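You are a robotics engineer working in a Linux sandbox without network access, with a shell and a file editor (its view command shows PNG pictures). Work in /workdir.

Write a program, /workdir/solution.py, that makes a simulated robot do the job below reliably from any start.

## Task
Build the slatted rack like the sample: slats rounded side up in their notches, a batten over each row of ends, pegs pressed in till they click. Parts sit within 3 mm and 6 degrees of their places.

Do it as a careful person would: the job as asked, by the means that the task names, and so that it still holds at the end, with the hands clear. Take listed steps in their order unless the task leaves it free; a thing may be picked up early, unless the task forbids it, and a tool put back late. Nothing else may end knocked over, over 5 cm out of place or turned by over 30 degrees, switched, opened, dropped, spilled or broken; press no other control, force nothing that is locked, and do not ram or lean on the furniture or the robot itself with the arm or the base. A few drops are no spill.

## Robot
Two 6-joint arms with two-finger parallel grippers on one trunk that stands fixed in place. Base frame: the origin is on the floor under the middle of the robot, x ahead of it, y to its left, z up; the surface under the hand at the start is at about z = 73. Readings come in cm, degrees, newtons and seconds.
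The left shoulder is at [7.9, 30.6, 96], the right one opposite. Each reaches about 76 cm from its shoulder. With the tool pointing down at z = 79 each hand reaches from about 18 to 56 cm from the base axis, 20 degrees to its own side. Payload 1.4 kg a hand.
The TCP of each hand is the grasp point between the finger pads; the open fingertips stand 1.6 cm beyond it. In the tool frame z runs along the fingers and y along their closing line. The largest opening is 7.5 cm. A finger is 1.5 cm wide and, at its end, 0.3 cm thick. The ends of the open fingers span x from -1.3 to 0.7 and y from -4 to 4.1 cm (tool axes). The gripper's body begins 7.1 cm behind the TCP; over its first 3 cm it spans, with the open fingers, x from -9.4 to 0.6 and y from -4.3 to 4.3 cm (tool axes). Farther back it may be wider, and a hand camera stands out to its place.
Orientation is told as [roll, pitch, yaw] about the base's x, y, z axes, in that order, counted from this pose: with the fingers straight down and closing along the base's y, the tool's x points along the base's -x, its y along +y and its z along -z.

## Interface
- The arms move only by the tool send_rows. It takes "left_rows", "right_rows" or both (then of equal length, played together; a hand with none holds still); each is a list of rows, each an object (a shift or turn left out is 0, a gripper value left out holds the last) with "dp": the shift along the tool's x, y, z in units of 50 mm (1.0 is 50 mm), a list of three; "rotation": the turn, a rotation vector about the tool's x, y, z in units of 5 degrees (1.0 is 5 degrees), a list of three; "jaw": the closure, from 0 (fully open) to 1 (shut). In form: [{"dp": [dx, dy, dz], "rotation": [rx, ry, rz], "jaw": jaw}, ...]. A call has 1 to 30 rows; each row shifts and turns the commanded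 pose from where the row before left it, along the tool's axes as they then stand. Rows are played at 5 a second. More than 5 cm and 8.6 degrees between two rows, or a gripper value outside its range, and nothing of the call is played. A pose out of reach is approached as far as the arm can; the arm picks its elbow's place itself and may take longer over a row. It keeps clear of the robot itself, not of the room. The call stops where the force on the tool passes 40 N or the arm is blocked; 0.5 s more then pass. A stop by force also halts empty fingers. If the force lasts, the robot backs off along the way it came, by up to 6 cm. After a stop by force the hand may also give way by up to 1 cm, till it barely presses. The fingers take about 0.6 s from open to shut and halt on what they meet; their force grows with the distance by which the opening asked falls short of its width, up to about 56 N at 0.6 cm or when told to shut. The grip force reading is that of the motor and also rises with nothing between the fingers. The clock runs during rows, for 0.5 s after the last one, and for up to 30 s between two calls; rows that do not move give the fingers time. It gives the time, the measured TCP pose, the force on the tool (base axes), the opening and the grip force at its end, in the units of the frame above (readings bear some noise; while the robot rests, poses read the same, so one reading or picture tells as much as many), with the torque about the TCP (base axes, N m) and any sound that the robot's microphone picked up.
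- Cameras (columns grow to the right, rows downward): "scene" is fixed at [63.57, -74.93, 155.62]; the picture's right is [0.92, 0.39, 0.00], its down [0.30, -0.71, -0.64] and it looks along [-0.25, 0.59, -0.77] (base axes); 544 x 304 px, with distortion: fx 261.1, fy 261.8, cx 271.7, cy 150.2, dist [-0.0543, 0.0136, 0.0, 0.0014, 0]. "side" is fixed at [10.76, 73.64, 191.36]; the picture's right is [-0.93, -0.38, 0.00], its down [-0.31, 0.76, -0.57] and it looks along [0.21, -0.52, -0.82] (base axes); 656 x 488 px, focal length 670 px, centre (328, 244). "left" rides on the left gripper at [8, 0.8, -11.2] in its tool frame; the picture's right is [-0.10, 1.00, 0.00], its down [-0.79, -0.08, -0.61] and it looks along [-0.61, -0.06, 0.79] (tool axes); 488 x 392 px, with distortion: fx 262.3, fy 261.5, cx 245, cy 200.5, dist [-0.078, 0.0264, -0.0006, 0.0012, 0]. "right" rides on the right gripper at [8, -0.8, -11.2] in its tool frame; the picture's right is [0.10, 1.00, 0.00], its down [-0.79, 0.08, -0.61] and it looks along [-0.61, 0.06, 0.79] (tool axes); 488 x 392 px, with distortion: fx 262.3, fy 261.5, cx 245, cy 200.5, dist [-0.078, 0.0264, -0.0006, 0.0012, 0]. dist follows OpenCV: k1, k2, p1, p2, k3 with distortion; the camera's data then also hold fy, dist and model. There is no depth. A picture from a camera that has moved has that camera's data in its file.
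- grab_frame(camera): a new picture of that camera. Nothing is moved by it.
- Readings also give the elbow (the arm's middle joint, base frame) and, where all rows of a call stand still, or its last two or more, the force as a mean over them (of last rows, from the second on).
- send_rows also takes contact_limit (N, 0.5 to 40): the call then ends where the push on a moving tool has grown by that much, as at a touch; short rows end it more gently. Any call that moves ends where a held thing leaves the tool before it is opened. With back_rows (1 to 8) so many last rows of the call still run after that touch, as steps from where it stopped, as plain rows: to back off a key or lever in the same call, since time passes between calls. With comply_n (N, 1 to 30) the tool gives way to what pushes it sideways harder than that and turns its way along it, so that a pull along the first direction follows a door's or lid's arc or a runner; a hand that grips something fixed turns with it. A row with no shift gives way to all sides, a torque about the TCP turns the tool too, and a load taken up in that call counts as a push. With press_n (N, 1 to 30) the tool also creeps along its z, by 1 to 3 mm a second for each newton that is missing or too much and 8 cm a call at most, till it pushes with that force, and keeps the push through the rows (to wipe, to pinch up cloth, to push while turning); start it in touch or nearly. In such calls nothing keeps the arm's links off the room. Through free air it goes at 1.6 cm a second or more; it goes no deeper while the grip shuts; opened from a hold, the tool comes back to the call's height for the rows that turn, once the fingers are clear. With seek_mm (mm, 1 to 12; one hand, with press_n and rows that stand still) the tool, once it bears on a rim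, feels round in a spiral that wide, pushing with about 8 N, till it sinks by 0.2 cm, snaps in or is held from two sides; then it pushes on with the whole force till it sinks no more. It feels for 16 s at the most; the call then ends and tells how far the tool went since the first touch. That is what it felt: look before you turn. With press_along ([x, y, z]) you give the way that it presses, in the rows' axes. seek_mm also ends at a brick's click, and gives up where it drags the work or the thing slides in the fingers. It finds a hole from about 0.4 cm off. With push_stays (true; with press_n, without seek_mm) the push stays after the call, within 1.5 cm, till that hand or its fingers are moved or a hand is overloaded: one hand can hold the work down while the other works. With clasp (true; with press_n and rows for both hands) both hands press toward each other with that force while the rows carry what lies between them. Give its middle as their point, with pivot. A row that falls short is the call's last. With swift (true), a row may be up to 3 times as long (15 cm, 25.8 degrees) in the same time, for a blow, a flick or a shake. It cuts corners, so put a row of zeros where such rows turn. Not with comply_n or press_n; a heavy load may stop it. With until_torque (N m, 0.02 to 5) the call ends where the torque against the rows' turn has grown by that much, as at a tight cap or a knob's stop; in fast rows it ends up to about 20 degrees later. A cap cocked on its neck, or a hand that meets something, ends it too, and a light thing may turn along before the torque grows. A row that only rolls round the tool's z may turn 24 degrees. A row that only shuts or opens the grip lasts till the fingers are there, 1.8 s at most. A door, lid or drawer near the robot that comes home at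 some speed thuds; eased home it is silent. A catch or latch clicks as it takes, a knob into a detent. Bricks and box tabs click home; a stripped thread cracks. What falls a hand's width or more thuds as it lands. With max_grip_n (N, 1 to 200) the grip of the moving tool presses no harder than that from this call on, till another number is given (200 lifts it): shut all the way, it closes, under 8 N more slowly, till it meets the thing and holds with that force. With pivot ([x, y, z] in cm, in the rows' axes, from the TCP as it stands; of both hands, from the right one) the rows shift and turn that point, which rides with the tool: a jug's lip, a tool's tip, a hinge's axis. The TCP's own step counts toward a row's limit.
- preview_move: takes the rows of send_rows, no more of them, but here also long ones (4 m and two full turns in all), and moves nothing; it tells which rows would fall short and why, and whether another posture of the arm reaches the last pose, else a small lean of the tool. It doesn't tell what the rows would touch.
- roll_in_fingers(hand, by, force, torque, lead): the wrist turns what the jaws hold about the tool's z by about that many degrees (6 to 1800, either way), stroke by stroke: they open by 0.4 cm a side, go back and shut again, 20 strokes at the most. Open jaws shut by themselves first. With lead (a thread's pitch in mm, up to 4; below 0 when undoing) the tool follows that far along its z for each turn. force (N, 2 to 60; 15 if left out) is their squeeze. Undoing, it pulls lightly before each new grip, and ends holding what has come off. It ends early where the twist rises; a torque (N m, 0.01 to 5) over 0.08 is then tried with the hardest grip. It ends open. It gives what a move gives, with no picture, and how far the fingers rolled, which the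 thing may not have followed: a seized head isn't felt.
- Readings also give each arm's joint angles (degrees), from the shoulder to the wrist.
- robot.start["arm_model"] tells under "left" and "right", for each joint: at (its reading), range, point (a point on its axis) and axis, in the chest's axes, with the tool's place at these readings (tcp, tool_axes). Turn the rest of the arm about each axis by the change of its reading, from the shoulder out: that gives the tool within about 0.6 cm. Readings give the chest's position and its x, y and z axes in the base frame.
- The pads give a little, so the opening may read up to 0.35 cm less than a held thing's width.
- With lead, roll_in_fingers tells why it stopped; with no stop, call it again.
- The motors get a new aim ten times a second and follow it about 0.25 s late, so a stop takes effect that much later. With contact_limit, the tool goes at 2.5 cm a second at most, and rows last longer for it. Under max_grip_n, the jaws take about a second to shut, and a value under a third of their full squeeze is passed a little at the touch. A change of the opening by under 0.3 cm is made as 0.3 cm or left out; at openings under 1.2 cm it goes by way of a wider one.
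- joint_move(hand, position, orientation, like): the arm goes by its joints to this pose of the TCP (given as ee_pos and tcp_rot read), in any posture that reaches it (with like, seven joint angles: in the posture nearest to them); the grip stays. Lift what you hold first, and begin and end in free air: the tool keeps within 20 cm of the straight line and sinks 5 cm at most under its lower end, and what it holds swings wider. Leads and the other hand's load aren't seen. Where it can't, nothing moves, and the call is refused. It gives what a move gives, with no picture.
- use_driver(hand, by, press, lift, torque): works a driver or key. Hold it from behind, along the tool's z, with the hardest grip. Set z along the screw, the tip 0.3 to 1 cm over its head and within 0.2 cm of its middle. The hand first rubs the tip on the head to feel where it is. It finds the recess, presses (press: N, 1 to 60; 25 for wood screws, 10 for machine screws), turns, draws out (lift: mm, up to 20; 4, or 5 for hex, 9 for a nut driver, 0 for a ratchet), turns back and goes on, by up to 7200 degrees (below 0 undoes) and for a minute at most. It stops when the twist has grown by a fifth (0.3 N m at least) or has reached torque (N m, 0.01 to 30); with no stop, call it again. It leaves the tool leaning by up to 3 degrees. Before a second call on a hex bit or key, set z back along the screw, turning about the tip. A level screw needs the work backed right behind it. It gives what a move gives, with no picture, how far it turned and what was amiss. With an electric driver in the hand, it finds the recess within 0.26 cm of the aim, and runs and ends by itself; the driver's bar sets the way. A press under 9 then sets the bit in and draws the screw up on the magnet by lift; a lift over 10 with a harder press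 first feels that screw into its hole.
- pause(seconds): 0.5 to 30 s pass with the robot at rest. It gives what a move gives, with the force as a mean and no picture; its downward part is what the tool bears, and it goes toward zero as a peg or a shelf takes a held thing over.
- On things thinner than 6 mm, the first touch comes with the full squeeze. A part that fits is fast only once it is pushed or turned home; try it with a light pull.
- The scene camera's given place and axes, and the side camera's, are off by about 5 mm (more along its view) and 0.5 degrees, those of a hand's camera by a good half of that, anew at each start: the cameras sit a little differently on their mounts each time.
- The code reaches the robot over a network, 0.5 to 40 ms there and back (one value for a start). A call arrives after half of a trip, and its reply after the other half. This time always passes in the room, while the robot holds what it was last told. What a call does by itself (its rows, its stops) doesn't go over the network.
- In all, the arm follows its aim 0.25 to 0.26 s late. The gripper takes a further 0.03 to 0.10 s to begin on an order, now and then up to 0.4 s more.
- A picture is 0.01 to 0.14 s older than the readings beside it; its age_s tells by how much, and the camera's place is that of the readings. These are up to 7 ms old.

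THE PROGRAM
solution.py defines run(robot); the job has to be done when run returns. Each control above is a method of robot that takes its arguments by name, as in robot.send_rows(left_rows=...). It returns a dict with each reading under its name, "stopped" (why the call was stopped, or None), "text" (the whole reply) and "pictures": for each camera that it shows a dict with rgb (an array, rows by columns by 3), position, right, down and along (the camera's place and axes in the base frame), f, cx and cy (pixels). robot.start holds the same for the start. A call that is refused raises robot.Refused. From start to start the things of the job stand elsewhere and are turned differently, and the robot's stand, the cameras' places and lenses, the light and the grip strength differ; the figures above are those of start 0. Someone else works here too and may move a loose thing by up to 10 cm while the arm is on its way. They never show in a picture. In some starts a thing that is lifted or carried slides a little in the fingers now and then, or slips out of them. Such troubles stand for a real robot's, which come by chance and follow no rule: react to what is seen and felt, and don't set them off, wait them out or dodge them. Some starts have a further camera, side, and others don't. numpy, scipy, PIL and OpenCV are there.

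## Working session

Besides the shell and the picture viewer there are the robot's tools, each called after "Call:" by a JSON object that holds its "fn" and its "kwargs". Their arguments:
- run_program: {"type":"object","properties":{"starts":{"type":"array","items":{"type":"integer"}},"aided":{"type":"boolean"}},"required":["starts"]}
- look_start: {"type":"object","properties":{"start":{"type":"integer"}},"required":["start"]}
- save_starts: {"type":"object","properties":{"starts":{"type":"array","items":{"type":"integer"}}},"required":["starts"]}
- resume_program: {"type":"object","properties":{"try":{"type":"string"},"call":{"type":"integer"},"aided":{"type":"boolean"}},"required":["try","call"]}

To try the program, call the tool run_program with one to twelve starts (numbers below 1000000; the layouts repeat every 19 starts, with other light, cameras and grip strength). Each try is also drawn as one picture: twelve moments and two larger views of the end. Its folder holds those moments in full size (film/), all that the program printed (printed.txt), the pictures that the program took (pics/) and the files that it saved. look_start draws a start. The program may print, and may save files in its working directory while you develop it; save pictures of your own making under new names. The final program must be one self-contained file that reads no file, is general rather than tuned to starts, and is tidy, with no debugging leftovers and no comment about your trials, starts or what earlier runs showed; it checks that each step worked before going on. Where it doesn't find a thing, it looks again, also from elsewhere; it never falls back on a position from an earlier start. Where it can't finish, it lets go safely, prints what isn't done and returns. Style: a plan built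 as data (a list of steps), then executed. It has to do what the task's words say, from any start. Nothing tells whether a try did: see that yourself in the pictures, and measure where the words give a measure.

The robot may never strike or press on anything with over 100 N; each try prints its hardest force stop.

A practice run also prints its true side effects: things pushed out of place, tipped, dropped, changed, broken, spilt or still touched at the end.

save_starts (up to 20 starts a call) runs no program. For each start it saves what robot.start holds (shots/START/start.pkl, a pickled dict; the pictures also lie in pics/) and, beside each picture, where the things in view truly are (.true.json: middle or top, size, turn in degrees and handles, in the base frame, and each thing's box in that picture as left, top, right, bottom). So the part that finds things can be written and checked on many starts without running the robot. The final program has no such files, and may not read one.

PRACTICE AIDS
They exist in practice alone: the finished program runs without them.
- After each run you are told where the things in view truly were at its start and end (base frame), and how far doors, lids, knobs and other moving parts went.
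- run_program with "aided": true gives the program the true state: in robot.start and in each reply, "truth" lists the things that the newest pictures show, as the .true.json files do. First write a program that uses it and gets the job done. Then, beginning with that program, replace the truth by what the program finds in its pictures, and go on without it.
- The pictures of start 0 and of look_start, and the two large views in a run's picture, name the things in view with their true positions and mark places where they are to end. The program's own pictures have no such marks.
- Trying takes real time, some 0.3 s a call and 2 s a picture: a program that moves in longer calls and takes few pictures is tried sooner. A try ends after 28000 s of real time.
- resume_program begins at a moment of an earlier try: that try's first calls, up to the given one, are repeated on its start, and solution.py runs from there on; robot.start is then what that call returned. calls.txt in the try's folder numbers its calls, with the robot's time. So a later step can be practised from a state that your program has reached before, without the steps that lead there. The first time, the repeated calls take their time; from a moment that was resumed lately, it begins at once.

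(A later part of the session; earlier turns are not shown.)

```bash
cd /workdir; mkdir -p tmp; cat > tmp/ls.py <<'E'
import json,pickle,glob
for s in range(19):
    d=pickle.load(open(f'shots/{s}/start.pkl','rb'))
    print('=== ',s,list(d['pictures']),d['left_ee_pos'],d['right_ee_pos'],d['chest position'],d['pictures']['scene']['position'])
    th={}
    for f in glob.glob(f'shots/{s}/pics/*.true.json'):
        for t in json.load(open(f))['things']:
            th[(t['name'],tuple(t['centre']))]=t
    for k in sorted(th):
        t=th[k]
        print('   ',t['name'],t['centre'],t['size'],t['yaw'],t['tilt'], {a:b for a,b in t.items() if a not in('name','centre','size','yaw','tilt','box','foot_top_z')})
E
python3 tmp/ls.py; python3 -c "import cv2,scipy,numpy;print(cv2.__version__,scipy.__version__,numpy.__version__)"; python3 -c "import matplotlib"; python3 -c "import mujoco"; which gcc
```

```text
===  0 ['scene', 'right', 'left', 'side'] [30.29, 39.11, 95.1] [28.3, -27.34, 99.78] [-0.0, 0.01, 95.99] [ 63.57 -74.93 155.62]
    dark batten [31.0, -5.0, 73.5] [35.2, 2.4, 1.1] -90.0 0 {}
    dark batten [35.4, -5.4, 73.5] [35.2, 2.4, 1.1] -89.0 0 {}
    narrow pale slat [33.8, 22.1, 73.6] [1.3, 18.6, 1.2] -41.0 0 {}
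    narrow pale slat [45.5, 35.6, 73.6] [1.3, 18.6, 1.2] -96.0 0 {}
    narrow pale slat [47.3, -27.0, 73.6] [1.3, 18.6, 1.2] -89.0 0 {}
    narrow pale slat [52.8, 15.2, 73.6] [1.3, 18.6, 1.2] -84.0 0 {}
    narrow pale slat [54.7, 30.7, 73.6] [1.3, 18.6, 1.2] -87.0 0 {}
    narrow pale slat [57.1, -31.0, 73.6] [1.3, 18.6, 1.2] -92.0 0 {}
    notched rack frame [50.8, -6.6, 74.5] [35.2, 20.0, 3.0] -88.0 0 {}
    wide green slat [46.0, -50.6, 73.6] [2.0, 18.6, 1.2] 100.0 0 {}
    wide green slat [51.6, 21.9, 73.6] [2.0, 18.6, 1.2] -88.0 0 {}
    wide green slat [60.2, -40.8, 73.6] [2.0, 18.6, 1.2] 99.0 0 {}
    wooden peg [25.9, -20.8, 73.7] [1.8, 1.8, 4.2] 167.0 75 {}
    wooden peg [26.2, -9.4, 73.9] [1.8, 1.8, 4.2] 102.0 89 {}
    wooden peg [41.1, -35.1, 73.7] [1.8, 1.8, 4.2] 52.0 79 {}
    wooden peg [44.2, -43.2, 73.9] [1.8, 1.8, 4.2] -57.0 89 {}
===  1 ['scene', 'right', 'left', 'side'] [34.33, 49.72, 95.65] [29.57, -15.38, 98.44] [-0.01, 0.0, 96.0] [ 23.6  -73.23 156.95]
    dark batten [35.0, 10.0, 73.5] [35.2, 2.4, 1.1] -89.0 0 {}
    dark batten [42.0, 1.2, 73.5] [35.2, 2.4, 1.1] -94.0 0 {}
    narrow pale slat [55.8, -20.5, 73.6] [1.3, 18.6, 1.2] -95.0 0 {}
    narrow pale slat [56.1, 41.3, 73.6] [1.3, 18.6, 1.2] -95.0 0 {}
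    narrow pale slat [57.0, 37.0, 73.6] [1.3, 18.6, 1.2] -86.0 0 {}
    narrow pale slat [58.3, 32.3, 73.6] [1.3, 18.6, 1.2] -90.0 0 {}
    narrow pale slat [59.1, 22.6, 73.6] [1.3, 18.6, 1.2] -92.0 0 {}
    narrow pale slat [59.3, -44.2, 73.6] [1.3, 18.6, 1.2] 89.0 0 {}
    notched rack frame [58.3, 1.2, 74.5] [35.2, 20.0, 3.0] -96.0 0 {}
    wide green slat [56.7, -38.2, 73.6] [2.0, 18.6, 1.2] -83.0 0 {}
    wide green slat [57.4, -31.2, 73.6] [2.0, 18.6, 1.2] -92.0 0 {}
    wide green slat [61.5, 27.9, 73.6] [2.0, 18.6, 1.2] -89.0 0 {}
    wooden peg [31.5, -30.7, 73.9] [1.8, 1.8, 4.2] -76.0 89 {}
    wooden peg [43.6, -37.2, 73.9] [1.8, 1.8, 4.2] 29.0 89 {}
    wooden peg [44.0, -43.4, 73.7] [1.8, 1.8, 4.2] -90.0 79 {}
    wooden peg [62.7, -26.7, 73.7] [1.8, 1.8, 4.2] -161.0 79 {}
===  2 ['scene', 'right', 'left', 'side'] [32.25, 8.61, 95.7] [31.9, -23.13, 102.48] [-0.0, 0.01, 96.01] [ 32.83 -81.62 152.34]
    dark batten [27.9, -17.3, 73.5] [35.2, 2.4, 1.1] 93.0 0 {}
    dark batten [37.1, 14.2, 73.5] [35.2, 2.4, 1.1] -94.0 0 {}
    narrow pale slat [51.8, 21.0, 73.6] [1.3, 18.6, 1.2] -97.0 0 {}
    narrow pale slat [52.3, 36.2, 73.6] [1.3, 18.6, 1.2] -89.0 0 {}
    narrow pale slat [53.7, -27.7, 73.6] [1.3, 18.6, 1.2] -92.0 0 {}
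    narrow pale slat [54.2, 31.2, 73.6] [1.3, 18.6, 1.2] -83.0 0 {}
    narrow pale slat [56.3, 41.0, 73.6] [1.3, 18.6, 1.2] -95.0 0 {}
    narrow pale slat [63.1, -20.5, 73.6] [1.3, 18.6, 1.2] -92.0 0 {}
    notched rack frame [51.5, 0.0, 74.5] [35.2, 20.0, 3.0] -90.0 0 {}
    wide green slat [50.9, 26.4, 73.6] [2.0, 18.6, 1.2] -90.0 0 {}
    wide green slat [52.5, -31.7, 73.6] [2.0, 18.6, 1.2] -89.0 0 {}
    wide green slat [55.7, -35.6, 73.6] [2.0, 18.6, 1.2] -90.0 0 {}
    wooden peg [34.6, -17.4, 73.7] [1.8, 1.8, 4.2] -83.0 79 {}
    wooden peg [40.0, -44.7, 73.9] [1.8, 1.8, 4.2] 180.0 89 {}
    wooden peg [40.5, -36.7, 73.7] [1.8, 1.8, 4.2] -31.0 79 {}
    wooden peg [64.6, -41.4, 73.9] [1.8, 1.8, 4.2] -62.0 89 {}
===  3 ['scene', 'right', 'left', 'side'] [27.03, 4.28, 98.88] [30.12, -25.37, 101.75] [0.01, 0.01, 96.0] [ 22.11 -80.52 155.16]
    dark batten [31.2, -1.6, 73.5] [35.2, 2.4, 1.1] -87.0 0 {}
    dark batten [38.4, -7.4, 73.5] [35.2, 2.4, 1.1] -89.0 0 {}
    narrow pale slat [39.4, 31.8, 73.6] [1.3, 18.6, 1.2] -88.0 0 {}
    narrow pale slat [43.8, 37.1, 73.6] [1.3, 18.6, 1.2] -78.0 0 {}
    narrow pale slat [53.3, -27.9, 73.6] [1.3, 18.6, 1.2] -85.0 0 {}
    narrow pale slat [54.6, 17.1, 73.6] [1.3, 18.6, 1.2] -89.0 0 {}
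    narrow pale slat [57.1, -32.6, 73.6] [1.3, 18.6, 1.2] -86.0 0 {}
    narrow pale slat [57.3, 27.5, 73.6] [1.3, 18.6, 1.2] -90.0 0 {}
    notched rack frame [52.7, -4.2, 74.5] [35.2, 20.0, 3.0] 90.0 0 {}
    wide green slat [46.8, -37.7, 73.6] [2.0, 18.6, 1.2] -94.0 0 {}
    wide green slat [48.4, 21.9, 73.6] [2.0, 18.6, 1.2] -92.0 0 {}
    wide green slat [49.4, -43.9, 73.6] [2.0, 18.6, 1.2] -94.0 0 {}
    wooden peg [27.0, -46.1, 73.7] [1.8, 1.8, 4.2] 70.0 79 {}
    wooden peg [29.4, -32.4, 73.9] [1.8, 1.8, 4.2] 22.0 89 {}
    wooden peg [38.9, -28.4, 73.7] [1.8, 1.8, 4.2] 154.0 79 {}
    wooden peg [59.2, -51.7, 73.9] [1.8, 1.8, 4.2] -168.0 89 {}
===  4 ['scene', 'right', 'left', 'side'] [30.47, 38.33, 95.24] [23.43, -60.32, 95.62] [0.02, -0.02, 95.99] [ 74.62  58.98 156.29]
    dark batten [32.9, -6.5, 73.5] [35.2, 2.4, 1.1] -90.0 0 {}
    dark batten [38.6, -7.3, 73.5] [35.2, 2.4, 1.1] -90.0 0 {}
    narrow pale slat [45.6, 31.5, 73.6] [1.3, 18.6, 1.2] -83.0 0 {}
    narrow pale slat [52.1, 11.8, 73.6] [1.3, 18.6, 1.2] -96.0 0 {}
    narrow pale slat [52.3, 23.7, 73.6] [1.3, 18.6, 1.2] -90.0 0 {}
    narrow pale slat [52.8, 27.2, 73.6] [1.3, 18.6, 1.2] -89.0 0 {}
    narrow pale slat [54.2, -29.3, 73.6] [1.3, 18.6, 1.2] -91.0 0 {}
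    narrow pale slat [62.7, -40.1, 73.6] [1.3, 18.6, 1.2] -97.0 0 {}
    notched rack frame [56.8, -9.3, 74.5] [35.2, 20.0, 3.0] -91.0 0 {}
    wide green slat [40.8, -55.5, 73.6] [2.0, 18.6, 1.2] 104.0 0 {}
    wide green slat [47.4, 17.1, 73.6] [2.0, 18.6, 1.2] 82.0 0 {}
    wide green slat [69.0, -46.5, 73.6] [2.0, 18.6, 1.2] -86.0 0 {}
    wooden peg [34.6, -32.7, 73.9] [1.8, 1.8, 4.2] -43.0 89 {}
    wooden peg [49.3, -47.6, 73.7] [1.8, 1.8, 4.2] 130.0 79 {}
    wooden peg [56.0, -49.5, 73.7] [1.8, 1.8, 4.2] -36.0 79 {}
    wooden peg [61.3, -55.3, 73.9] [1.8, 1.8, 4.2] -93.0 89 {}
===  5 ['scene', 'right', 'left', 'side'] [32.01, 10.01, 95.46] [30.72, -12.81, 98.11] [-0.0, 0.01, 96.0] [ 79.19 -64.71 153.81]
    dark batten [34.7, 4.1, 73.5] [35.2, 2.4, 1.1] -95.0 0 {}
    dark batten [41.8, 0.0, 73.5] [35.2, 2.4, 1.1] -90.0 0 {}
    narrow pale slat [40.1, 35.2, 73.6] [1.3, 18.6, 1.2] 166.0 0 {}
    narrow pale slat [55.0, -22.2, 73.6] [1.3, 18.6, 1.2] -93.0 0 {}
    narrow pale slat [56.0, -26.3, 73.6] [1.3, 18.6, 1.2] -94.0 0 {}
    narrow pale slat [56.4, 43.0, 73.6] [1.3, 18.6, 1.2] -108.0 0 {}
    narrow pale slat [59.8, 22.5, 73.6] [1.3, 18.6, 1.2] -85.0 0 {}
    narrow pale slat [68.0, 33.8, 73.6] [1.3, 18.6, 1.2] -92.0 0 {}
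    notched rack frame [55.1, -1.4, 74.5] [35.2, 20.0, 3.0] -88.0 0 {}
    wide green slat [53.7, -32.7, 73.6] [2.0, 18.6, 1.2] -81.0 0 {}
    wide green slat [55.8, -41.5, 73.6] [2.0, 18.6, 1.2] 88.0 0 {}
    wide green slat [58.2, 26.8, 73.6] [2.0, 18.6, 1.2] -92.0 0 {}
    wooden peg [35.2, -17.4, 73.7] [1.8, 1.8, 4.2] 121.0 79 {}
    wooden peg [35.5, -28.6, 73.9] [1.8, 1.8, 4.2] -95.0 89 {}
    wooden peg [40.3, -46.5, 73.9] [1.8, 1.8, 4.2] -105.0 89 {}
    wooden peg [43.3, -39.0, 73.7] [1.8, 1.8, 4.2] 65.0 79 {}
===  6 ['scene', 'right', 'left', 'side'] [27.01, 4.81, 99.74] [36.1, -28.64, 95.45] [-0.02, 0.01, 96.0] [ 77.43  53.82 165.52]
    dark batten [33.0, -7.7, 73.5] [35.2, 2.4, 1.1] -85.0 0 {}
    dark batten [41.2, -8.6, 73.5] [35.2, 2.4, 1.1] -82.0 0 {}
    narrow pale slat [42.3, 28.2, 73.6] [1.3, 18.6, 1.2] -87.0 0 {}
    narrow pale slat [42.7, 38.0, 73.6] [1.3, 18.6, 1.2] -94.0 0 {}
    narrow pale slat [56.5, 32.6, 73.6] [1.3, 18.6, 1.2] -86.0 0 {}
    narrow pale slat [56.9, 17.0, 73.6] [1.3, 18.6, 1.2] 87.0 0 {}
    narrow pale slat [59.0, -32.2, 73.6] [1.3, 18.6, 1.2] -88.0 0 {}
    narrow pale slat [67.3, -27.2, 73.6] [1.3, 18.6, 1.2] 89.0 0 {}
    notched rack frame [56.5, -5.0, 74.5] [35.2, 20.0, 3.0] -90.0 0 {}
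    wide green slat [48.7, 22.1, 73.6] [2.0, 18.6, 1.2] 85.0 0 {}
    wide green slat [56.0, -36.1, 73.6] [2.0, 18.6, 1.2] -92.0 0 {}
    wide green slat [65.3, -46.2, 73.6] [2.0, 18.6, 1.2] -61.0 0 {}
    wooden peg [32.3, -40.1, 73.7] [1.8, 1.8, 4.2] -29.0 79 {}
    wooden peg [45.3, -42.6, 73.9] [1.8, 1.8, 4.2] 149.0 89 {}
    wooden peg [51.0, -27.6, 73.9] [1.8, 1.8, 4.2] -133.0 89 {}
    wooden peg [52.8, -46.9, 73.7] [1.8, 1.8, 4.2] -104.0 79 {}
===  7 ['scene', 'right', 'left', 'side'] [31.17, 11.68, 97.83] [34.71, -18.61, 95.47] [0.02, 0.01, 96.01] [ 32.81 114.52 170.21]
    dark batten [30.1, 1.8, 73.5] [35.2, 2.4, 1.1] -94.0 0 {}
    dark batten [36.3, 4.9, 73.5] [35.2, 2.4, 1.1] -87.0 0 {}
    narrow pale slat [40.9, 28.9, 73.6] [1.3, 18.6, 1.2] 88.0 0 {}
    narrow pale slat [42.7, 45.4, 73.6] [1.3, 18.6, 1.2] -101.0 0 {}
    narrow pale slat [51.5, -17.5, 73.6] [1.3, 18.6, 1.2] -90.0 0 {}
    narrow pale slat [54.4, -21.5, 73.6] [1.3, 18.6, 1.2] -90.0 0 {}
    narrow pale slat [54.9, 38.9, 73.6] [1.3, 18.6, 1.2] -94.0 0 {}
    narrow pale slat [72.6, 38.1, 73.6] [1.3, 18.6, 1.2] 41.0 0 {}
    notched rack frame [51.5, 2.7, 74.5] [35.2, 20.0, 3.0] -88.0 0 {}
    wide green slat [48.6, 33.1, 73.6] [2.0, 18.6, 1.2] -87.0 0 {}
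    wide green slat [54.6, -25.9, 73.6] [2.0, 18.6, 1.2] -92.0 0 {}
    wide green slat [64.5, -33.6, 73.6] [2.0, 18.6, 1.2] -92.0 0 {}
    wooden peg [27.7, -30.9, 73.7] [1.8, 1.8, 4.2] -105.0 79 {}
    wooden peg [29.7, -39.6, 73.7] [1.8, 1.8, 4.2] 25.0 79 {}
    wooden peg [48.5, -33.6, 73.9] [1.8, 1.8, 4.2] 174.0 89 {}
    wooden peg [62.4, -39.4, 73.9] [1.8, 1.8, 4.2] 86.0 89 {}
===  8 ['scene', 'right', 'left', 'side'] [27.02, 2.13, 95.44] [31.94, -31.03, 95.39] [0.02, -0.01, 96.0] [  -7.48 -157.91  178.28]
    dark batten [26.4, -2.6, 73.5] [35.2, 2.4, 1.1] -93.0 0 {}
    dark batten [32.5, -10.2, 73.5] [35.2, 2.4, 1.1] -89.0 0 {}
    narrow pale slat [38.1, 21.8, 73.6] [1.3, 18.6, 1.2] 90.0 0 {}
    narrow pale slat [42.6, 34.5, 73.6] [1.3, 18.6, 1.2] -120.0 0 {}
    narrow pale slat [46.5, -37.0, 73.6] [1.3, 18.6, 1.2] -89.0 0 {}
    narrow pale slat [49.2, -33.7, 73.6] [1.3, 18.6, 1.2] -91.0 0 {}
    narrow pale slat [51.2, 26.2, 73.6] [1.3, 18.6, 1.2] -86.0 0 {}
    narrow pale slat [51.9, 11.2, 73.6] [1.3, 18.6, 1.2] -80.0 0 {}
    notched rack frame [48.8, -10.6, 74.5] [35.2, 20.0, 3.0] -88.0 0 {}
    wide green slat [42.1, -41.5, 73.6] [2.0, 18.6, 1.2] -97.0 0 {}
    wide green slat [47.1, 16.4, 73.6] [2.0, 18.6, 1.2] -93.0 0 {}
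    wide green slat [66.0, -47.8, 73.6] [2.0, 18.6, 1.2] -91.0 0 {}
    wooden peg [22.7, -29.8, 73.9] [1.8, 1.8, 4.2] -53.0 89 {}
    wooden peg [23.9, -47.9, 73.9] [1.8, 1.8, 4.2] -38.0 89 {}
    wooden peg [33.1, -54.3, 73.7] [1.8, 1.8, 4.2] 13.0 79 {}
    wooden peg [46.2, -52.9, 73.7] [1.8, 1.8, 4.2] 149.0 79 {}
===  9 ['scene', 'right', 'left', 'side'] [26.73, 5.01, 95.55] [34.37, -24.78, 95.42] [-0.01, 0.01, 95.98] [ 72.66  70.12 156.54]
    dark batten [31.0, -0.1, 73.5] [35.2, 2.4, 1.1] -95.0 0 {}
    dark batten [39.2, -6.2, 73.5] [35.2, 2.4, 1.1] -90.0 0 {}
    narrow pale slat [38.2, 22.0, 73.6] [1.3, 18.6, 1.2] -98.0 0 {}
    narrow pale slat [39.7, 29.6, 73.6] [1.3, 18.6, 1.2] -104.0 0 {}
    narrow pale slat [40.8, 45.1, 73.6] [1.3, 18.6, 1.2] -118.0 0 {}
    narrow pale slat [46.7, 37.5, 73.6] [1.3, 18.6, 1.2] -89.0 0 {}
    narrow pale slat [51.5, -23.6, 73.6] [1.3, 18.6, 1.2] -93.0 0 {}
    narrow pale slat [52.5, -27.3, 73.6] [1.3, 18.6, 1.2] -92.0 0 {}
    notched rack frame [53.3, -1.5, 74.5] [35.2, 20.0, 3.0] -93.0 0 {}
    wide green slat [50.5, -31.3, 73.6] [2.0, 18.6, 1.2] -91.0 0 {}
    wide green slat [52.0, -39.7, 73.6] [2.0, 18.6, 1.2] -91.0 0 {}
    wide green slat [61.8, 21.7, 73.6] [2.0, 18.6, 1.2] -77.0 0 {}
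    wooden peg [28.2, -26.3, 73.7] [1.8, 1.8, 4.2] 81.0 79 {}
    wooden peg [30.9, -42.5, 73.7] [1.8, 1.8, 4.2] 35.0 79 {}
    wooden peg [36.8, -44.2, 73.9] [1.8, 1.8, 4.2] -59.0 89 {}
    wooden peg [48.2, -46.2, 73.9] [1.8, 1.8, 4.2] 18.0 89 {}
===  10 ['scene', 'right', 'left', 'side'] [29.82, 14.92, 98.27] [30.96, -12.29, 95.47] [0.0, 0.01, 96.01] [ 26.14  79.18 155.92]
    dark batten [26.0, 3.9, 73.5] [35.2, 2.4, 1.1] -95.0 0 {}
    dark batten [32.3, 3.9, 73.5] [35.2, 2.4, 1.1] -92.0 0 {}
    narrow pale slat [35.7, 41.8, 73.6] [1.3, 18.6, 1.2] -71.0 0 {}
    narrow pale slat [42.4, -23.1, 73.6] [1.3, 18.6, 1.2] -87.0 0 {}
    narrow pale slat [47.7, -16.9, 73.6] [1.3, 18.6, 1.2] -94.0 0 {}
    narrow pale slat [54.1, 49.2, 73.6] [1.3, 18.6, 1.2] 90.0 0 {}
    narrow pale slat [56.8, 41.4, 73.6] [1.3, 18.6, 1.2] -60.0 0 {}
    narrow pale slat [60.5, 30.6, 73.6] [1.3, 18.6, 1.2] -84.0 0 {}
    notched rack frame [46.9, 4.5, 74.5] [35.2, 20.0, 3.0] -89.0 0 {}
    wide green slat [33.3, 31.2, 73.6] [2.0, 18.6, 1.2] -93.0 0 {}
    wide green slat [44.5, -27.6, 73.6] [2.0, 18.6, 1.2] -96.0 0 {}
    wide green slat [46.2, -35.2, 73.6] [2.0, 18.6, 1.2] 83.0 0 {}
    wooden peg [22.8, -32.8, 73.9] [1.8, 1.8, 4.2] 55.0 89 {}
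    wooden peg [23.7, -25.7, 73.7] [1.8, 1.8, 4.2] -63.0 79 {}
    wooden peg [26.6, -38.4, 73.9] [1.8, 1.8, 4.2] -127.0 89 {}
    wooden peg [44.1, -42.0, 73.7] [1.8, 1.8, 4.2] -20.0 79 {}
===  11 ['scene', 'right', 'left', 'side'] [33.05, 51.75, 95.5] [28.84, -16.65, 100.05] [0.02, -0.01, 95.99] [  10.37 -137.6   183.24]
    dark batten [35.4, 7.2, 73.5] [35.2, 2.4, 1.1] -83.0 0 {}
    dark batten [41.8, 5.0, 73.5] [35.2, 2.4, 1.1] -90.0 0 {}
    narrow pale slat [42.2, 50.1, 73.6] [1.3, 18.6, 1.2] -112.0 0 {}
    narrow pale slat [47.7, -40.2, 73.6] [1.3, 18.6, 1.2] -71.0 0 {}
    narrow pale slat [55.3, 37.3, 73.6] [1.3, 18.6, 1.2] -87.0 0 {}
    narrow pale slat [55.7, 24.9, 73.6] [1.3, 18.6, 1.2] -87.0 0 {}
    narrow pale slat [57.3, -21.6, 73.6] [1.3, 18.6, 1.2] 81.0 0 {}
    narrow pale slat [69.0, 45.0, 73.6] [1.3, 18.6, 1.2] 98.0 0 {}
    notched rack frame [56.0, 3.9, 74.5] [35.2, 20.0, 3.0] -92.0 0 {}
    wide green slat [61.2, -32.5, 73.6] [2.0, 18.6, 1.2] -98.0 0 {}
    wide green slat [61.6, 32.0, 73.6] [2.0, 18.6, 1.2] -86.0 0 {}
    wide green slat [66.0, -26.9, 73.6] [2.0, 18.6, 1.2] -92.0 0 {}
    wooden peg [30.4, -32.7, 73.7] [1.8, 1.8, 4.2] -82.0 79 {}
    wooden peg [36.5, -14.7, 73.9] [1.8, 1.8, 4.2] 40.0 89 {}
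    wooden peg [44.4, -20.5, 73.7] [1.8, 1.8, 4.2] 13.0 79 {}
    wooden peg [46.6, -32.5, 73.9] [1.8, 1.8, 4.2] -128.0 89 {}
===  12 ['scene', 'right', 'left', 'side'] [32.6, 7.76, 95.53] [30.03, -14.26, 98.08] [0.0, 0.0, 95.99] [ 54.91 -80.44 144.88]
    dark batten [36.9, 25.0, 73.5] [35.2, 2.4, 1.1] 88.0 0 {}
    dark batten [41.8, 0.0, 73.5] [35.2, 2.4, 1.1] -90.0 0 {}
    narrow pale slat [43.0, 34.5, 73.6] [1.3, 18.6, 1.2] -176.0 0 {}
    narrow pale slat [57.2, -28.8, 73.6] [1.3, 18.6, 1.2] -90.0 0 {}
    narrow pale slat [57.5, -20.2, 73.6] [1.3, 18.6, 1.2] -91.0 0 {}
    narrow pale slat [58.4, 34.3, 73.6] [1.3, 18.6, 1.2] -99.0 0 {}
    narrow pale slat [59.8, 21.0, 73.6] [1.3, 18.6, 1.2] -97.0 0 {}
    narrow pale slat [72.1, 43.7, 73.6] [1.3, 18.6, 1.2] 58.0 0 {}
    notched rack frame [56.5, 0.0, 74.5] [35.2, 20.0, 3.0] -90.0 0 {}
    wide green slat [44.2, -36.6, 73.6] [2.0, 18.6, 1.2] 0.0 0 {}
    wide green slat [61.3, -34.4, 73.6] [2.0, 18.6, 1.2] 77.0 0 {}
    wide green slat [61.5, 28.2, 73.6] [2.0, 18.6, 1.2] 84.0 0 {}
    wooden peg [34.3, -21.0, 73.9] [1.8, 1.8, 4.2] 14.0 89 {}
    wooden peg [34.9, -12.3, 73.7] [1.8, 1.8, 4.2] -102.0 79 {}
    wooden peg [49.1, -36.9, 73.7] [1.8, 1.8, 4.2] -104.0 79 {}
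    wooden peg [55.5, -44.6, 73.9] [1.8, 1.8, 4.2] -96.0 89 {}
===  13 ['scene', 'right', 'left', 'side'] [29.44, 41.33, 95.29] [30.21, -25.22, 95.39] [-0.01, -0.01, 96.0] [ 36.76  54.37 166.59]
    dark batten [36.8, 18.3, 73.5] [35.2, 2.4, 1.1] 88.0 0 {}
    dark batten [42.0, -3.1, 73.5] [35.2, 2.4, 1.1] -91.0 0 {}
    narrow pale slat [43.2, 30.5, 73.6] [1.3, 18.6, 1.2] 176.0 0 {}
    narrow pale slat [56.2, -30.3, 73.6] [1.3, 18.6, 1.2] -89.0 0 {}
    narrow pale slat [56.8, 27.3, 73.6] [1.3, 18.6, 1.2] -96.0 0 {}
    narrow pale slat [57.4, -25.1, 73.6] [1.3, 18.6, 1.2] 89.0 0 {}
    narrow pale slat [63.6, 15.8, 73.6] [1.3, 18.6, 1.2] 94.0 0 {}
    narrow pale slat [70.4, 34.4, 73.6] [1.3, 18.6, 1.2] -85.0 0 {}
    notched rack frame [56.5, -5.0, 74.5] [35.2, 20.0, 3.0] -90.0 0 {}
    wide green slat [50.8, -51.2, 73.6] [2.0, 18.6, 1.2] 90.0 0 {}
    wide green slat [56.3, 20.5, 73.6] [2.0, 18.6, 1.2] 95.0 0 {}
    wide green slat [67.3, -41.6, 73.6] [2.0, 18.6, 1.2] 66.0 0 {}
    wooden peg [35.2, -17.1, 73.9] [1.8, 1.8, 4.2] 96.0 89 {}
    wooden peg [35.6, -22.8, 73.7] [1.8, 1.8, 4.2] 38.0 79 {}
    wooden peg [47.9, -41.9, 73.7] [1.8, 1.8, 4.2] 35.0 79 {}
    wooden peg [52.9, -38.9, 73.9] [1.8, 1.8, 4.2] -76.0 89 {}
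===  14 ['scene', 'right', 'left', 'side'] [31.59, 10.47, 95.6] [29.93, -14.77, 97.64] [0.0, 0.0, 96.02] [ 82.05 -55.39 162.7 ]
    dark batten [31.0, 0.0, 73.5] [35.2, 2.4, 1.1] -90.0 0 {}
    dark batten [36.8, 0.0, 73.5] [35.2, 2.4, 1.1] -90.0 0 {}
    narrow pale slat [36.3, 28.2, 73.6] [1.3, 18.6, 1.2] 168.0 0 {}
    narrow pale slat [41.7, 41.5, 73.6] [1.3, 18.6, 1.2] -102.0 0 {}
    narrow pale slat [50.9, -28.0, 73.6] [1.3, 18.6, 1.2] -90.0 0 {}
    narrow pale slat [51.5, 37.0, 73.6] [1.3, 18.6, 1.2] -90.0 0 {}
    narrow pale slat [52.1, -19.4, 73.6] [1.3, 18.6, 1.2] -106.0 0 {}
    narrow pale slat [56.8, 32.4, 73.6] [1.3, 18.6, 1.2] 99.0 0 {}
    notched rack frame [51.8, 3.8, 74.5] [35.2, 20.0, 3.0] -91.0 0 {}
    wide green slat [51.1, 26.9, 73.6] [2.0, 18.6, 1.2] -91.0 0 {}
    wide green slat [54.4, -42.5, 73.6] [2.0, 18.6, 1.2] 112.0 0 {}
    wide green slat [59.7, -32.5, 73.6] [2.0, 18.6, 1.2] -85.0 0 {}
    wooden peg [26.6, -13.1, 73.9] [1.8, 1.8, 4.2] 121.0 89 {}
    wooden peg [27.6, -26.5, 73.9] [1.8, 1.8, 4.2] 36.0 89 {}
    wooden peg [32.9, -20.8, 73.7] [1.8, 1.8, 4.2] 35.0 79 {}
    wooden peg [42.2, -41.6, 73.7] [1.8, 1.8, 4.2] -109.0 79 {}
===  15 ['scene', 'right', 'left', 'side'] [29.4, 40.93, 95.16] [37.04, -28.35, 95.47] [0.01, -0.0, 96.0] [ 67.87 -80.94 151.31]
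    dark batten [35.2, -0.3, 73.5] [35.2, 2.4, 1.1] -92.0 0 {}
    dark batten [42.1, -8.8, 73.5] [35.2, 2.4, 1.1] -87.0 0 {}
    narrow pale slat [49.8, 30.7, 73.6] [1.3, 18.6, 1.2] -91.0 0 {}
    narrow pale slat [55.4, 39.6, 73.6] [1.3, 18.6, 1.2] -119.0 0 {}
    narrow pale slat [56.5, -32.0, 73.6] [1.3, 18.6, 1.2] -89.0 0 {}
    narrow pale slat [57.6, -28.2, 73.6] [1.3, 18.6, 1.2] -93.0 0 {}
    narrow pale slat [57.7, 17.9, 73.6] [1.3, 18.6, 1.2] -92.0 0 {}
    narrow pale slat [63.5, 26.5, 73.6] [1.3, 18.6, 1.2] -90.0 0 {}
    notched rack frame [56.8, -5.4, 74.5] [35.2, 20.0, 3.0] -93.0 0 {}
    wide green slat [48.1, 22.3, 73.6] [2.0, 18.6, 1.2] -95.0 0 {}
    wide green slat [56.8, -46.9, 73.6] [2.0, 18.6, 1.2] 98.0 0 {}
    wide green slat [60.2, -38.3, 73.6] [2.0, 18.6, 1.2] -103.0 0 {}
    wooden peg [35.0, -48.5, 73.9] [1.8, 1.8, 4.2] -91.0 89 {}
    wooden peg [42.6, -48.0, 73.9] [1.8, 1.8, 4.2] -35.0 89 {}
    wooden peg [43.2, -32.0, 73.7] [1.8, 1.8, 4.2] -31.0 79 {}
    wooden peg [46.0, -40.0, 73.7] [1.8, 1.8, 4.2] 117.0 79 {}
===  16 ['scene', 'right', 'left', 'side'] [32.63, 7.68, 95.47] [30.95, -24.3, 95.39] [0.01, -0.01, 96.01] [  60.24 -146.8   182.84]
    dark batten [26.3, 10.4, 73.5] [35.2, 2.4, 1.1] -87.0 0 {}
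    dark batten [33.6, -5.5, 73.5] [35.2, 2.4, 1.1] -84.0 0 {}
    narrow pale slat [40.4, 23.3, 73.6] [1.3, 18.6, 1.2] -88.0 0 {}
    narrow pale slat [44.1, 16.3, 73.6] [1.3, 18.6, 1.2] -94.0 0 {}
    narrow pale slat [47.0, 41.1, 73.6] [1.3, 18.6, 1.2] -43.0 0 {}
    narrow pale slat [48.6, -26.1, 73.6] [1.3, 18.6, 1.2] -92.0 0 {}
    narrow pale slat [51.3, 31.2, 73.6] [1.3, 18.6, 1.2] -92.0 0 {}
    narrow pale slat [51.7, -31.1, 73.6] [1.3, 18.6, 1.2] -81.0 0 {}
    notched rack frame [49.0, -4.9, 74.5] [35.2, 20.0, 3.0] -92.0 0 {}
    wide green slat [45.1, -45.9, 73.6] [2.0, 18.6, 1.2] 89.0 0 {}
    wide green slat [48.3, -40.2, 73.6] [2.0, 18.6, 1.2] -96.0 0 {}
    wide green slat [60.6, 23.5, 73.6] [2.0, 18.6, 1.2] -94.0 0 {}
    wooden peg [23.8, -14.5, 73.9] [1.8, 1.8, 4.2] 60.0 89 {}
    wooden peg [24.9, -35.9, 73.9] [1.8, 1.8, 4.2] 123.0 90 {}
    wooden peg [30.5, -49.9, 73.7] [1.8, 1.8, 4.2] 119.0 79 {}
    wooden peg [38.0, -32.2, 73.7] [1.8, 1.8, 4.2] 91.0 79 {}
===  17 ['scene', 'right', 'left', 'side'] [32.66, 21.95, 95.37] [26.69, -5.97, 95.44] [-0.01, 0.0, 96.0] [ 14.19 -77.6  198.01]
    dark batten [26.5, 14.6, 73.5] [35.2, 2.4, 1.1] -91.0 0 {}
    dark batten [31.1, 6.4, 73.5] [35.2, 2.4, 1.1] -90.0 0 {}
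    narrow pale slat [35.4, 46.7, 73.6] [1.3, 18.6, 1.2] 92.0 0 {}
    narrow pale slat [41.2, 30.6, 73.6] [1.3, 18.6, 1.2] 97.0 0 {}
    narrow pale slat [44.7, -17.0, 73.6] [1.3, 18.6, 1.2] -90.0 0 {}
    narrow pale slat [46.0, 42.6, 73.6] [1.3, 18.6, 1.2] -91.0 0 {}
    narrow pale slat [46.4, -12.8, 73.6] [1.3, 18.6, 1.2] -92.0 0 {}
    narrow pale slat [46.5, 53.3, 73.6] [1.3, 18.6, 1.2] 83.0 0 {}
    notched rack frame [46.1, 8.4, 74.5] [35.2, 20.0, 3.0] -92.0 0 {}
    wide green slat [36.1, 37.4, 73.6] [2.0, 18.6, 1.2] -99.0 0 {}
    wide green slat [42.1, -30.9, 73.6] [2.0, 18.6, 1.2] 78.0 0 {}
    wide green slat [44.4, -22.7, 73.6] [2.0, 18.6, 1.2] -82.0 0 {}
    wooden peg [21.2, -2.5, 73.7] [1.8, 1.8, 4.2] -40.0 79 {}
    wooden peg [22.9, -32.6, 73.9] [1.8, 1.8, 4.2] 135.0 89 {}
    wooden peg [23.3, -26.8, 73.9] [1.8, 1.8, 4.2] 40.0 89 {}
    wooden peg [24.0, -21.7, 73.7] [1.8, 1.8, 4.2] 70.0 79 {}
===  18 ['scene', 'right', 'left', 'side'] [30.68, 13.57, 95.46] [28.61, -17.14, 98.95] [-0.0, 0.01, 96.01] [  26.12 -113.66  168.34]
    dark batten [31.6, 1.8, 73.5] [35.2, 2.4, 1.1] -90.0 0 {}
    dark batten [36.8, -2.3, 73.5] [35.2, 2.4, 1.1] -92.0 0 {}
    narrow pale slat [33.3, 28.8, 73.6] [1.3, 18.6, 1.2] 37.0 0 {}
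    narrow pale slat [51.0, 32.9, 73.6] [1.3, 18.6, 1.2] -95.0 0 {}
    narrow pale slat [55.1, 23.4, 73.6] [1.3, 18.6, 1.2] 88.0 0 {}
    narrow pale slat [55.5, -20.0, 73.6] [1.3, 18.6, 1.2] 89.0 0 {}
    narrow pale slat [56.7, 39.5, 73.6] [1.3, 18.6, 1.2] -88.0 0 {}
    narrow pale slat [62.4, -31.5, 73.6] [1.3, 18.6, 1.2] 75.0 0 {}
    notched rack frame [52.2, 0.8, 74.5] [35.2, 20.0, 3.0] -95.0 0 {}
    wide green slat [38.3, -34.3, 73.6] [2.0, 18.6, 1.2] -2.0 0 {}
    wide green slat [51.5, 27.5, 73.6] [2.0, 18.6, 1.2] -89.0 0 {}
    wide green slat [54.8, -44.5, 73.6] [2.0, 18.6, 1.2] 71.0 0 {}
    wooden peg [25.1, -6.0, 73.5] [1.8, 1.8, 4.2] -179.0 67 {}
    wooden peg [26.1, -27.4, 73.9] [1.8, 1.8, 4.2] -151.0 89 {}
    wooden peg [31.1, -46.5, 73.7] [1.8, 1.8, 4.2] -154.0 79 {}
    wooden peg [44.3, -31.4, 73.9] [1.8, 1.8, 4.2] 176.0 89 {}
4.12.0 1.16.1 2.3.5Traceback (most recent call last):
  File "<string>", line 1, in <module>
    import matplotlib
ModuleNotFoundError: No module named 'matplotlib'
which: no gcc in (/usr/local/sbin:/usr/local/bin:/usr/sbin:/usr/bin:/sbin:/bin)
```

```bash
cd /workdir; cat > tmp/m.py <<'E'
import cv2,numpy as np
ims=[cv2.imread(f'shots/{s}/pics/000_scene.png') for s in range(19)]
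print([i.shape for i in ims])
ims=[cv2.resize(i,(544,304)) for i in ims]
for s,i in enumerate(ims): cv2.putText(i,str(s),(5,25),0,0.8,(0,0,255),2)
ims.append(ims[0]*0); ims.append(ims[0]*0)
cv2.imwrite('tmp/a.png',np.vstack([np.hstack(ims[i*3:i*3+3]) for i in range(4)]))
cv2.imwrite('tmp/b.png',np.vstack([np.hstack(ims[i*3:i*3+3]) for i in range(4,7)]))
E
python3 tmp/m.py
```

```text
[(304, 544, 3), (304, 544, 3), (304, 544, 3), (304, 544, 3), (304, 544, 3), (304, 544, 3), (304, 544, 3), (304, 544, 3), (304, 544, 3), (304, 544, 3), (304, 544, 3), (304, 544, 3), (304, 544, 3), (304, 544, 3), (304, 544, 3), (304, 544, 3), (304, 544, 3), (304, 544, 3), (304, 544, 3)]
```

View /workdir/tmp/a.png

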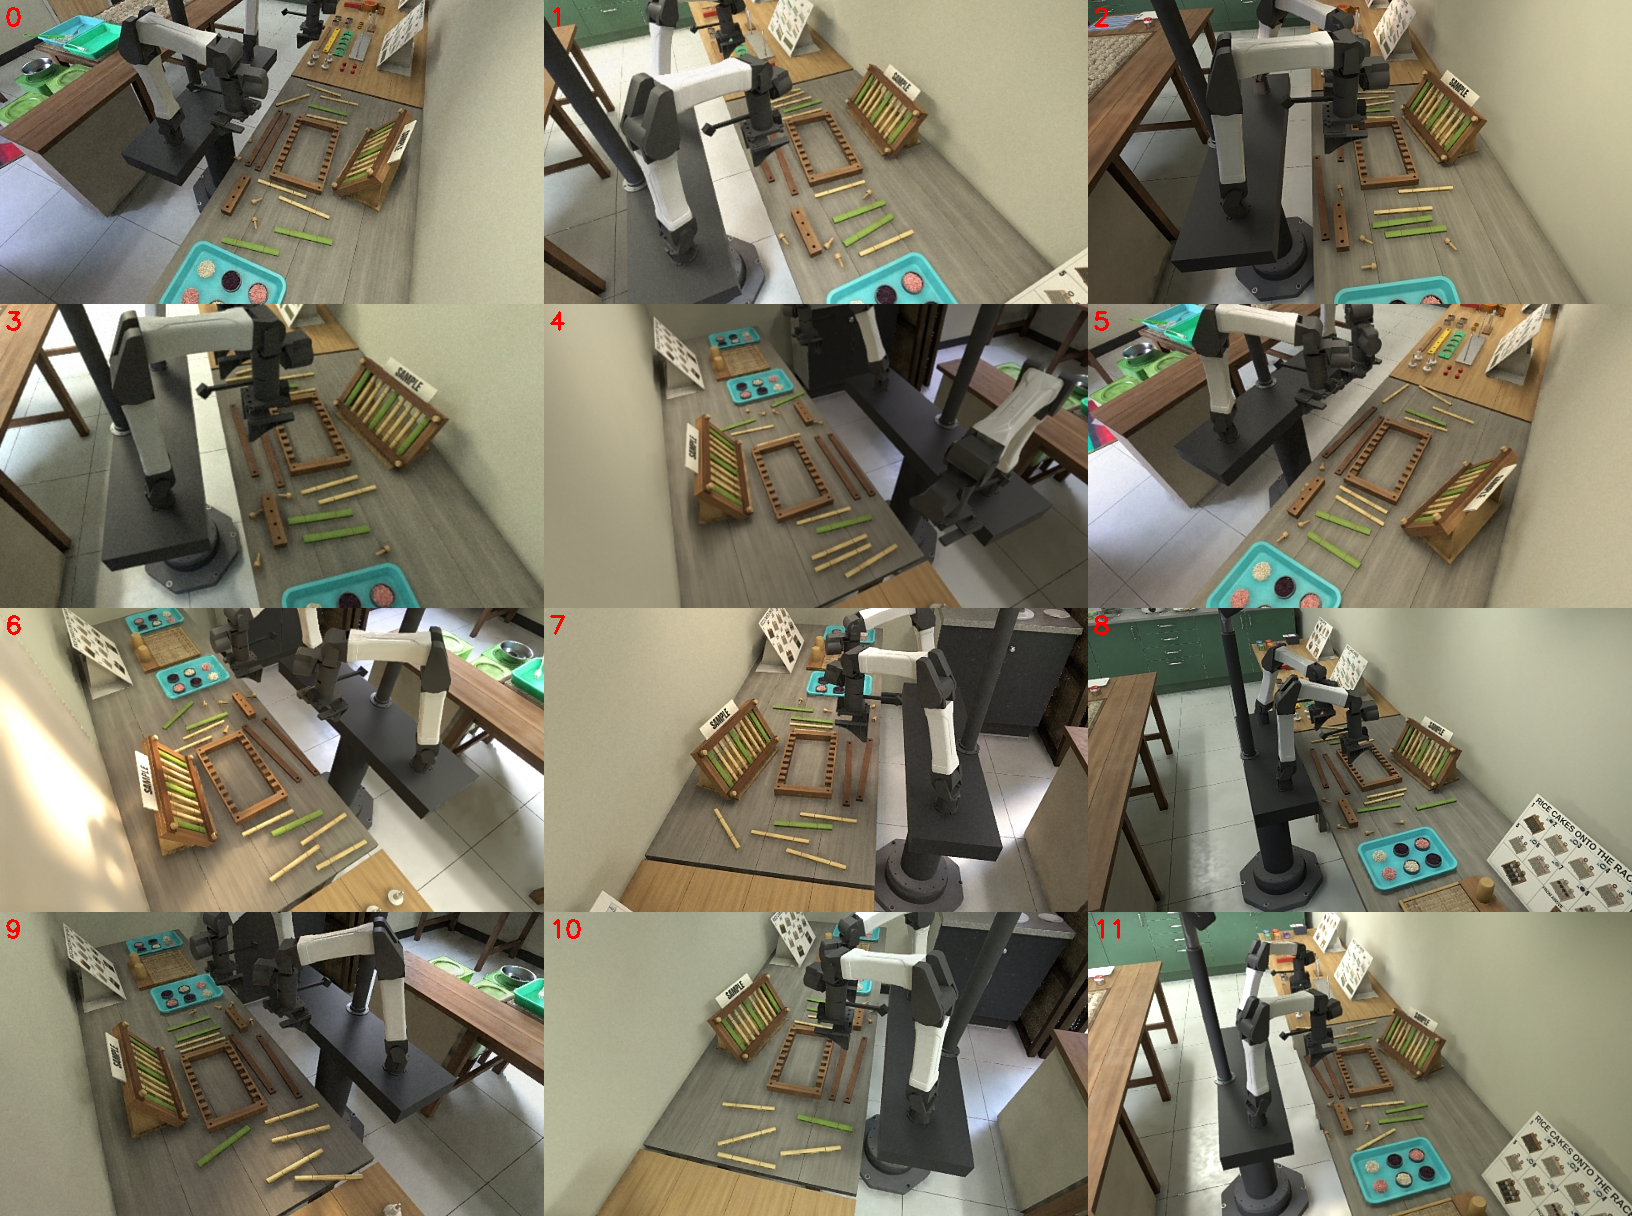

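```bash
cd /workdir; cat > tmp/m.py <<'E'
import cv2,numpy as np
for c in ('right','left','side'):
  ims=[cv2.imread(f'shots/{s}/pics/000_{c}.png') for s in range(19)]
  for s,i in enumerate(ims): cv2.putText(i,str(s),(5,25),0,0.8,(0,0,255),2)
  ims.append(ims[0]*0); ims.append(ims[0]*0)
  cv2.imwrite(f'tmp/{c}a.png',np.vstack([np.hstack(ims[i*3:i*3+3]) for i in range(3)]))
  cv2.imwrite(f'tmp/{c}b.png',np.vstack([np.hstack(ims[i*3:i*3+3]) for i in range(3,6)]))
E
python3 tmp/m.py
```

```text
(no output)
```

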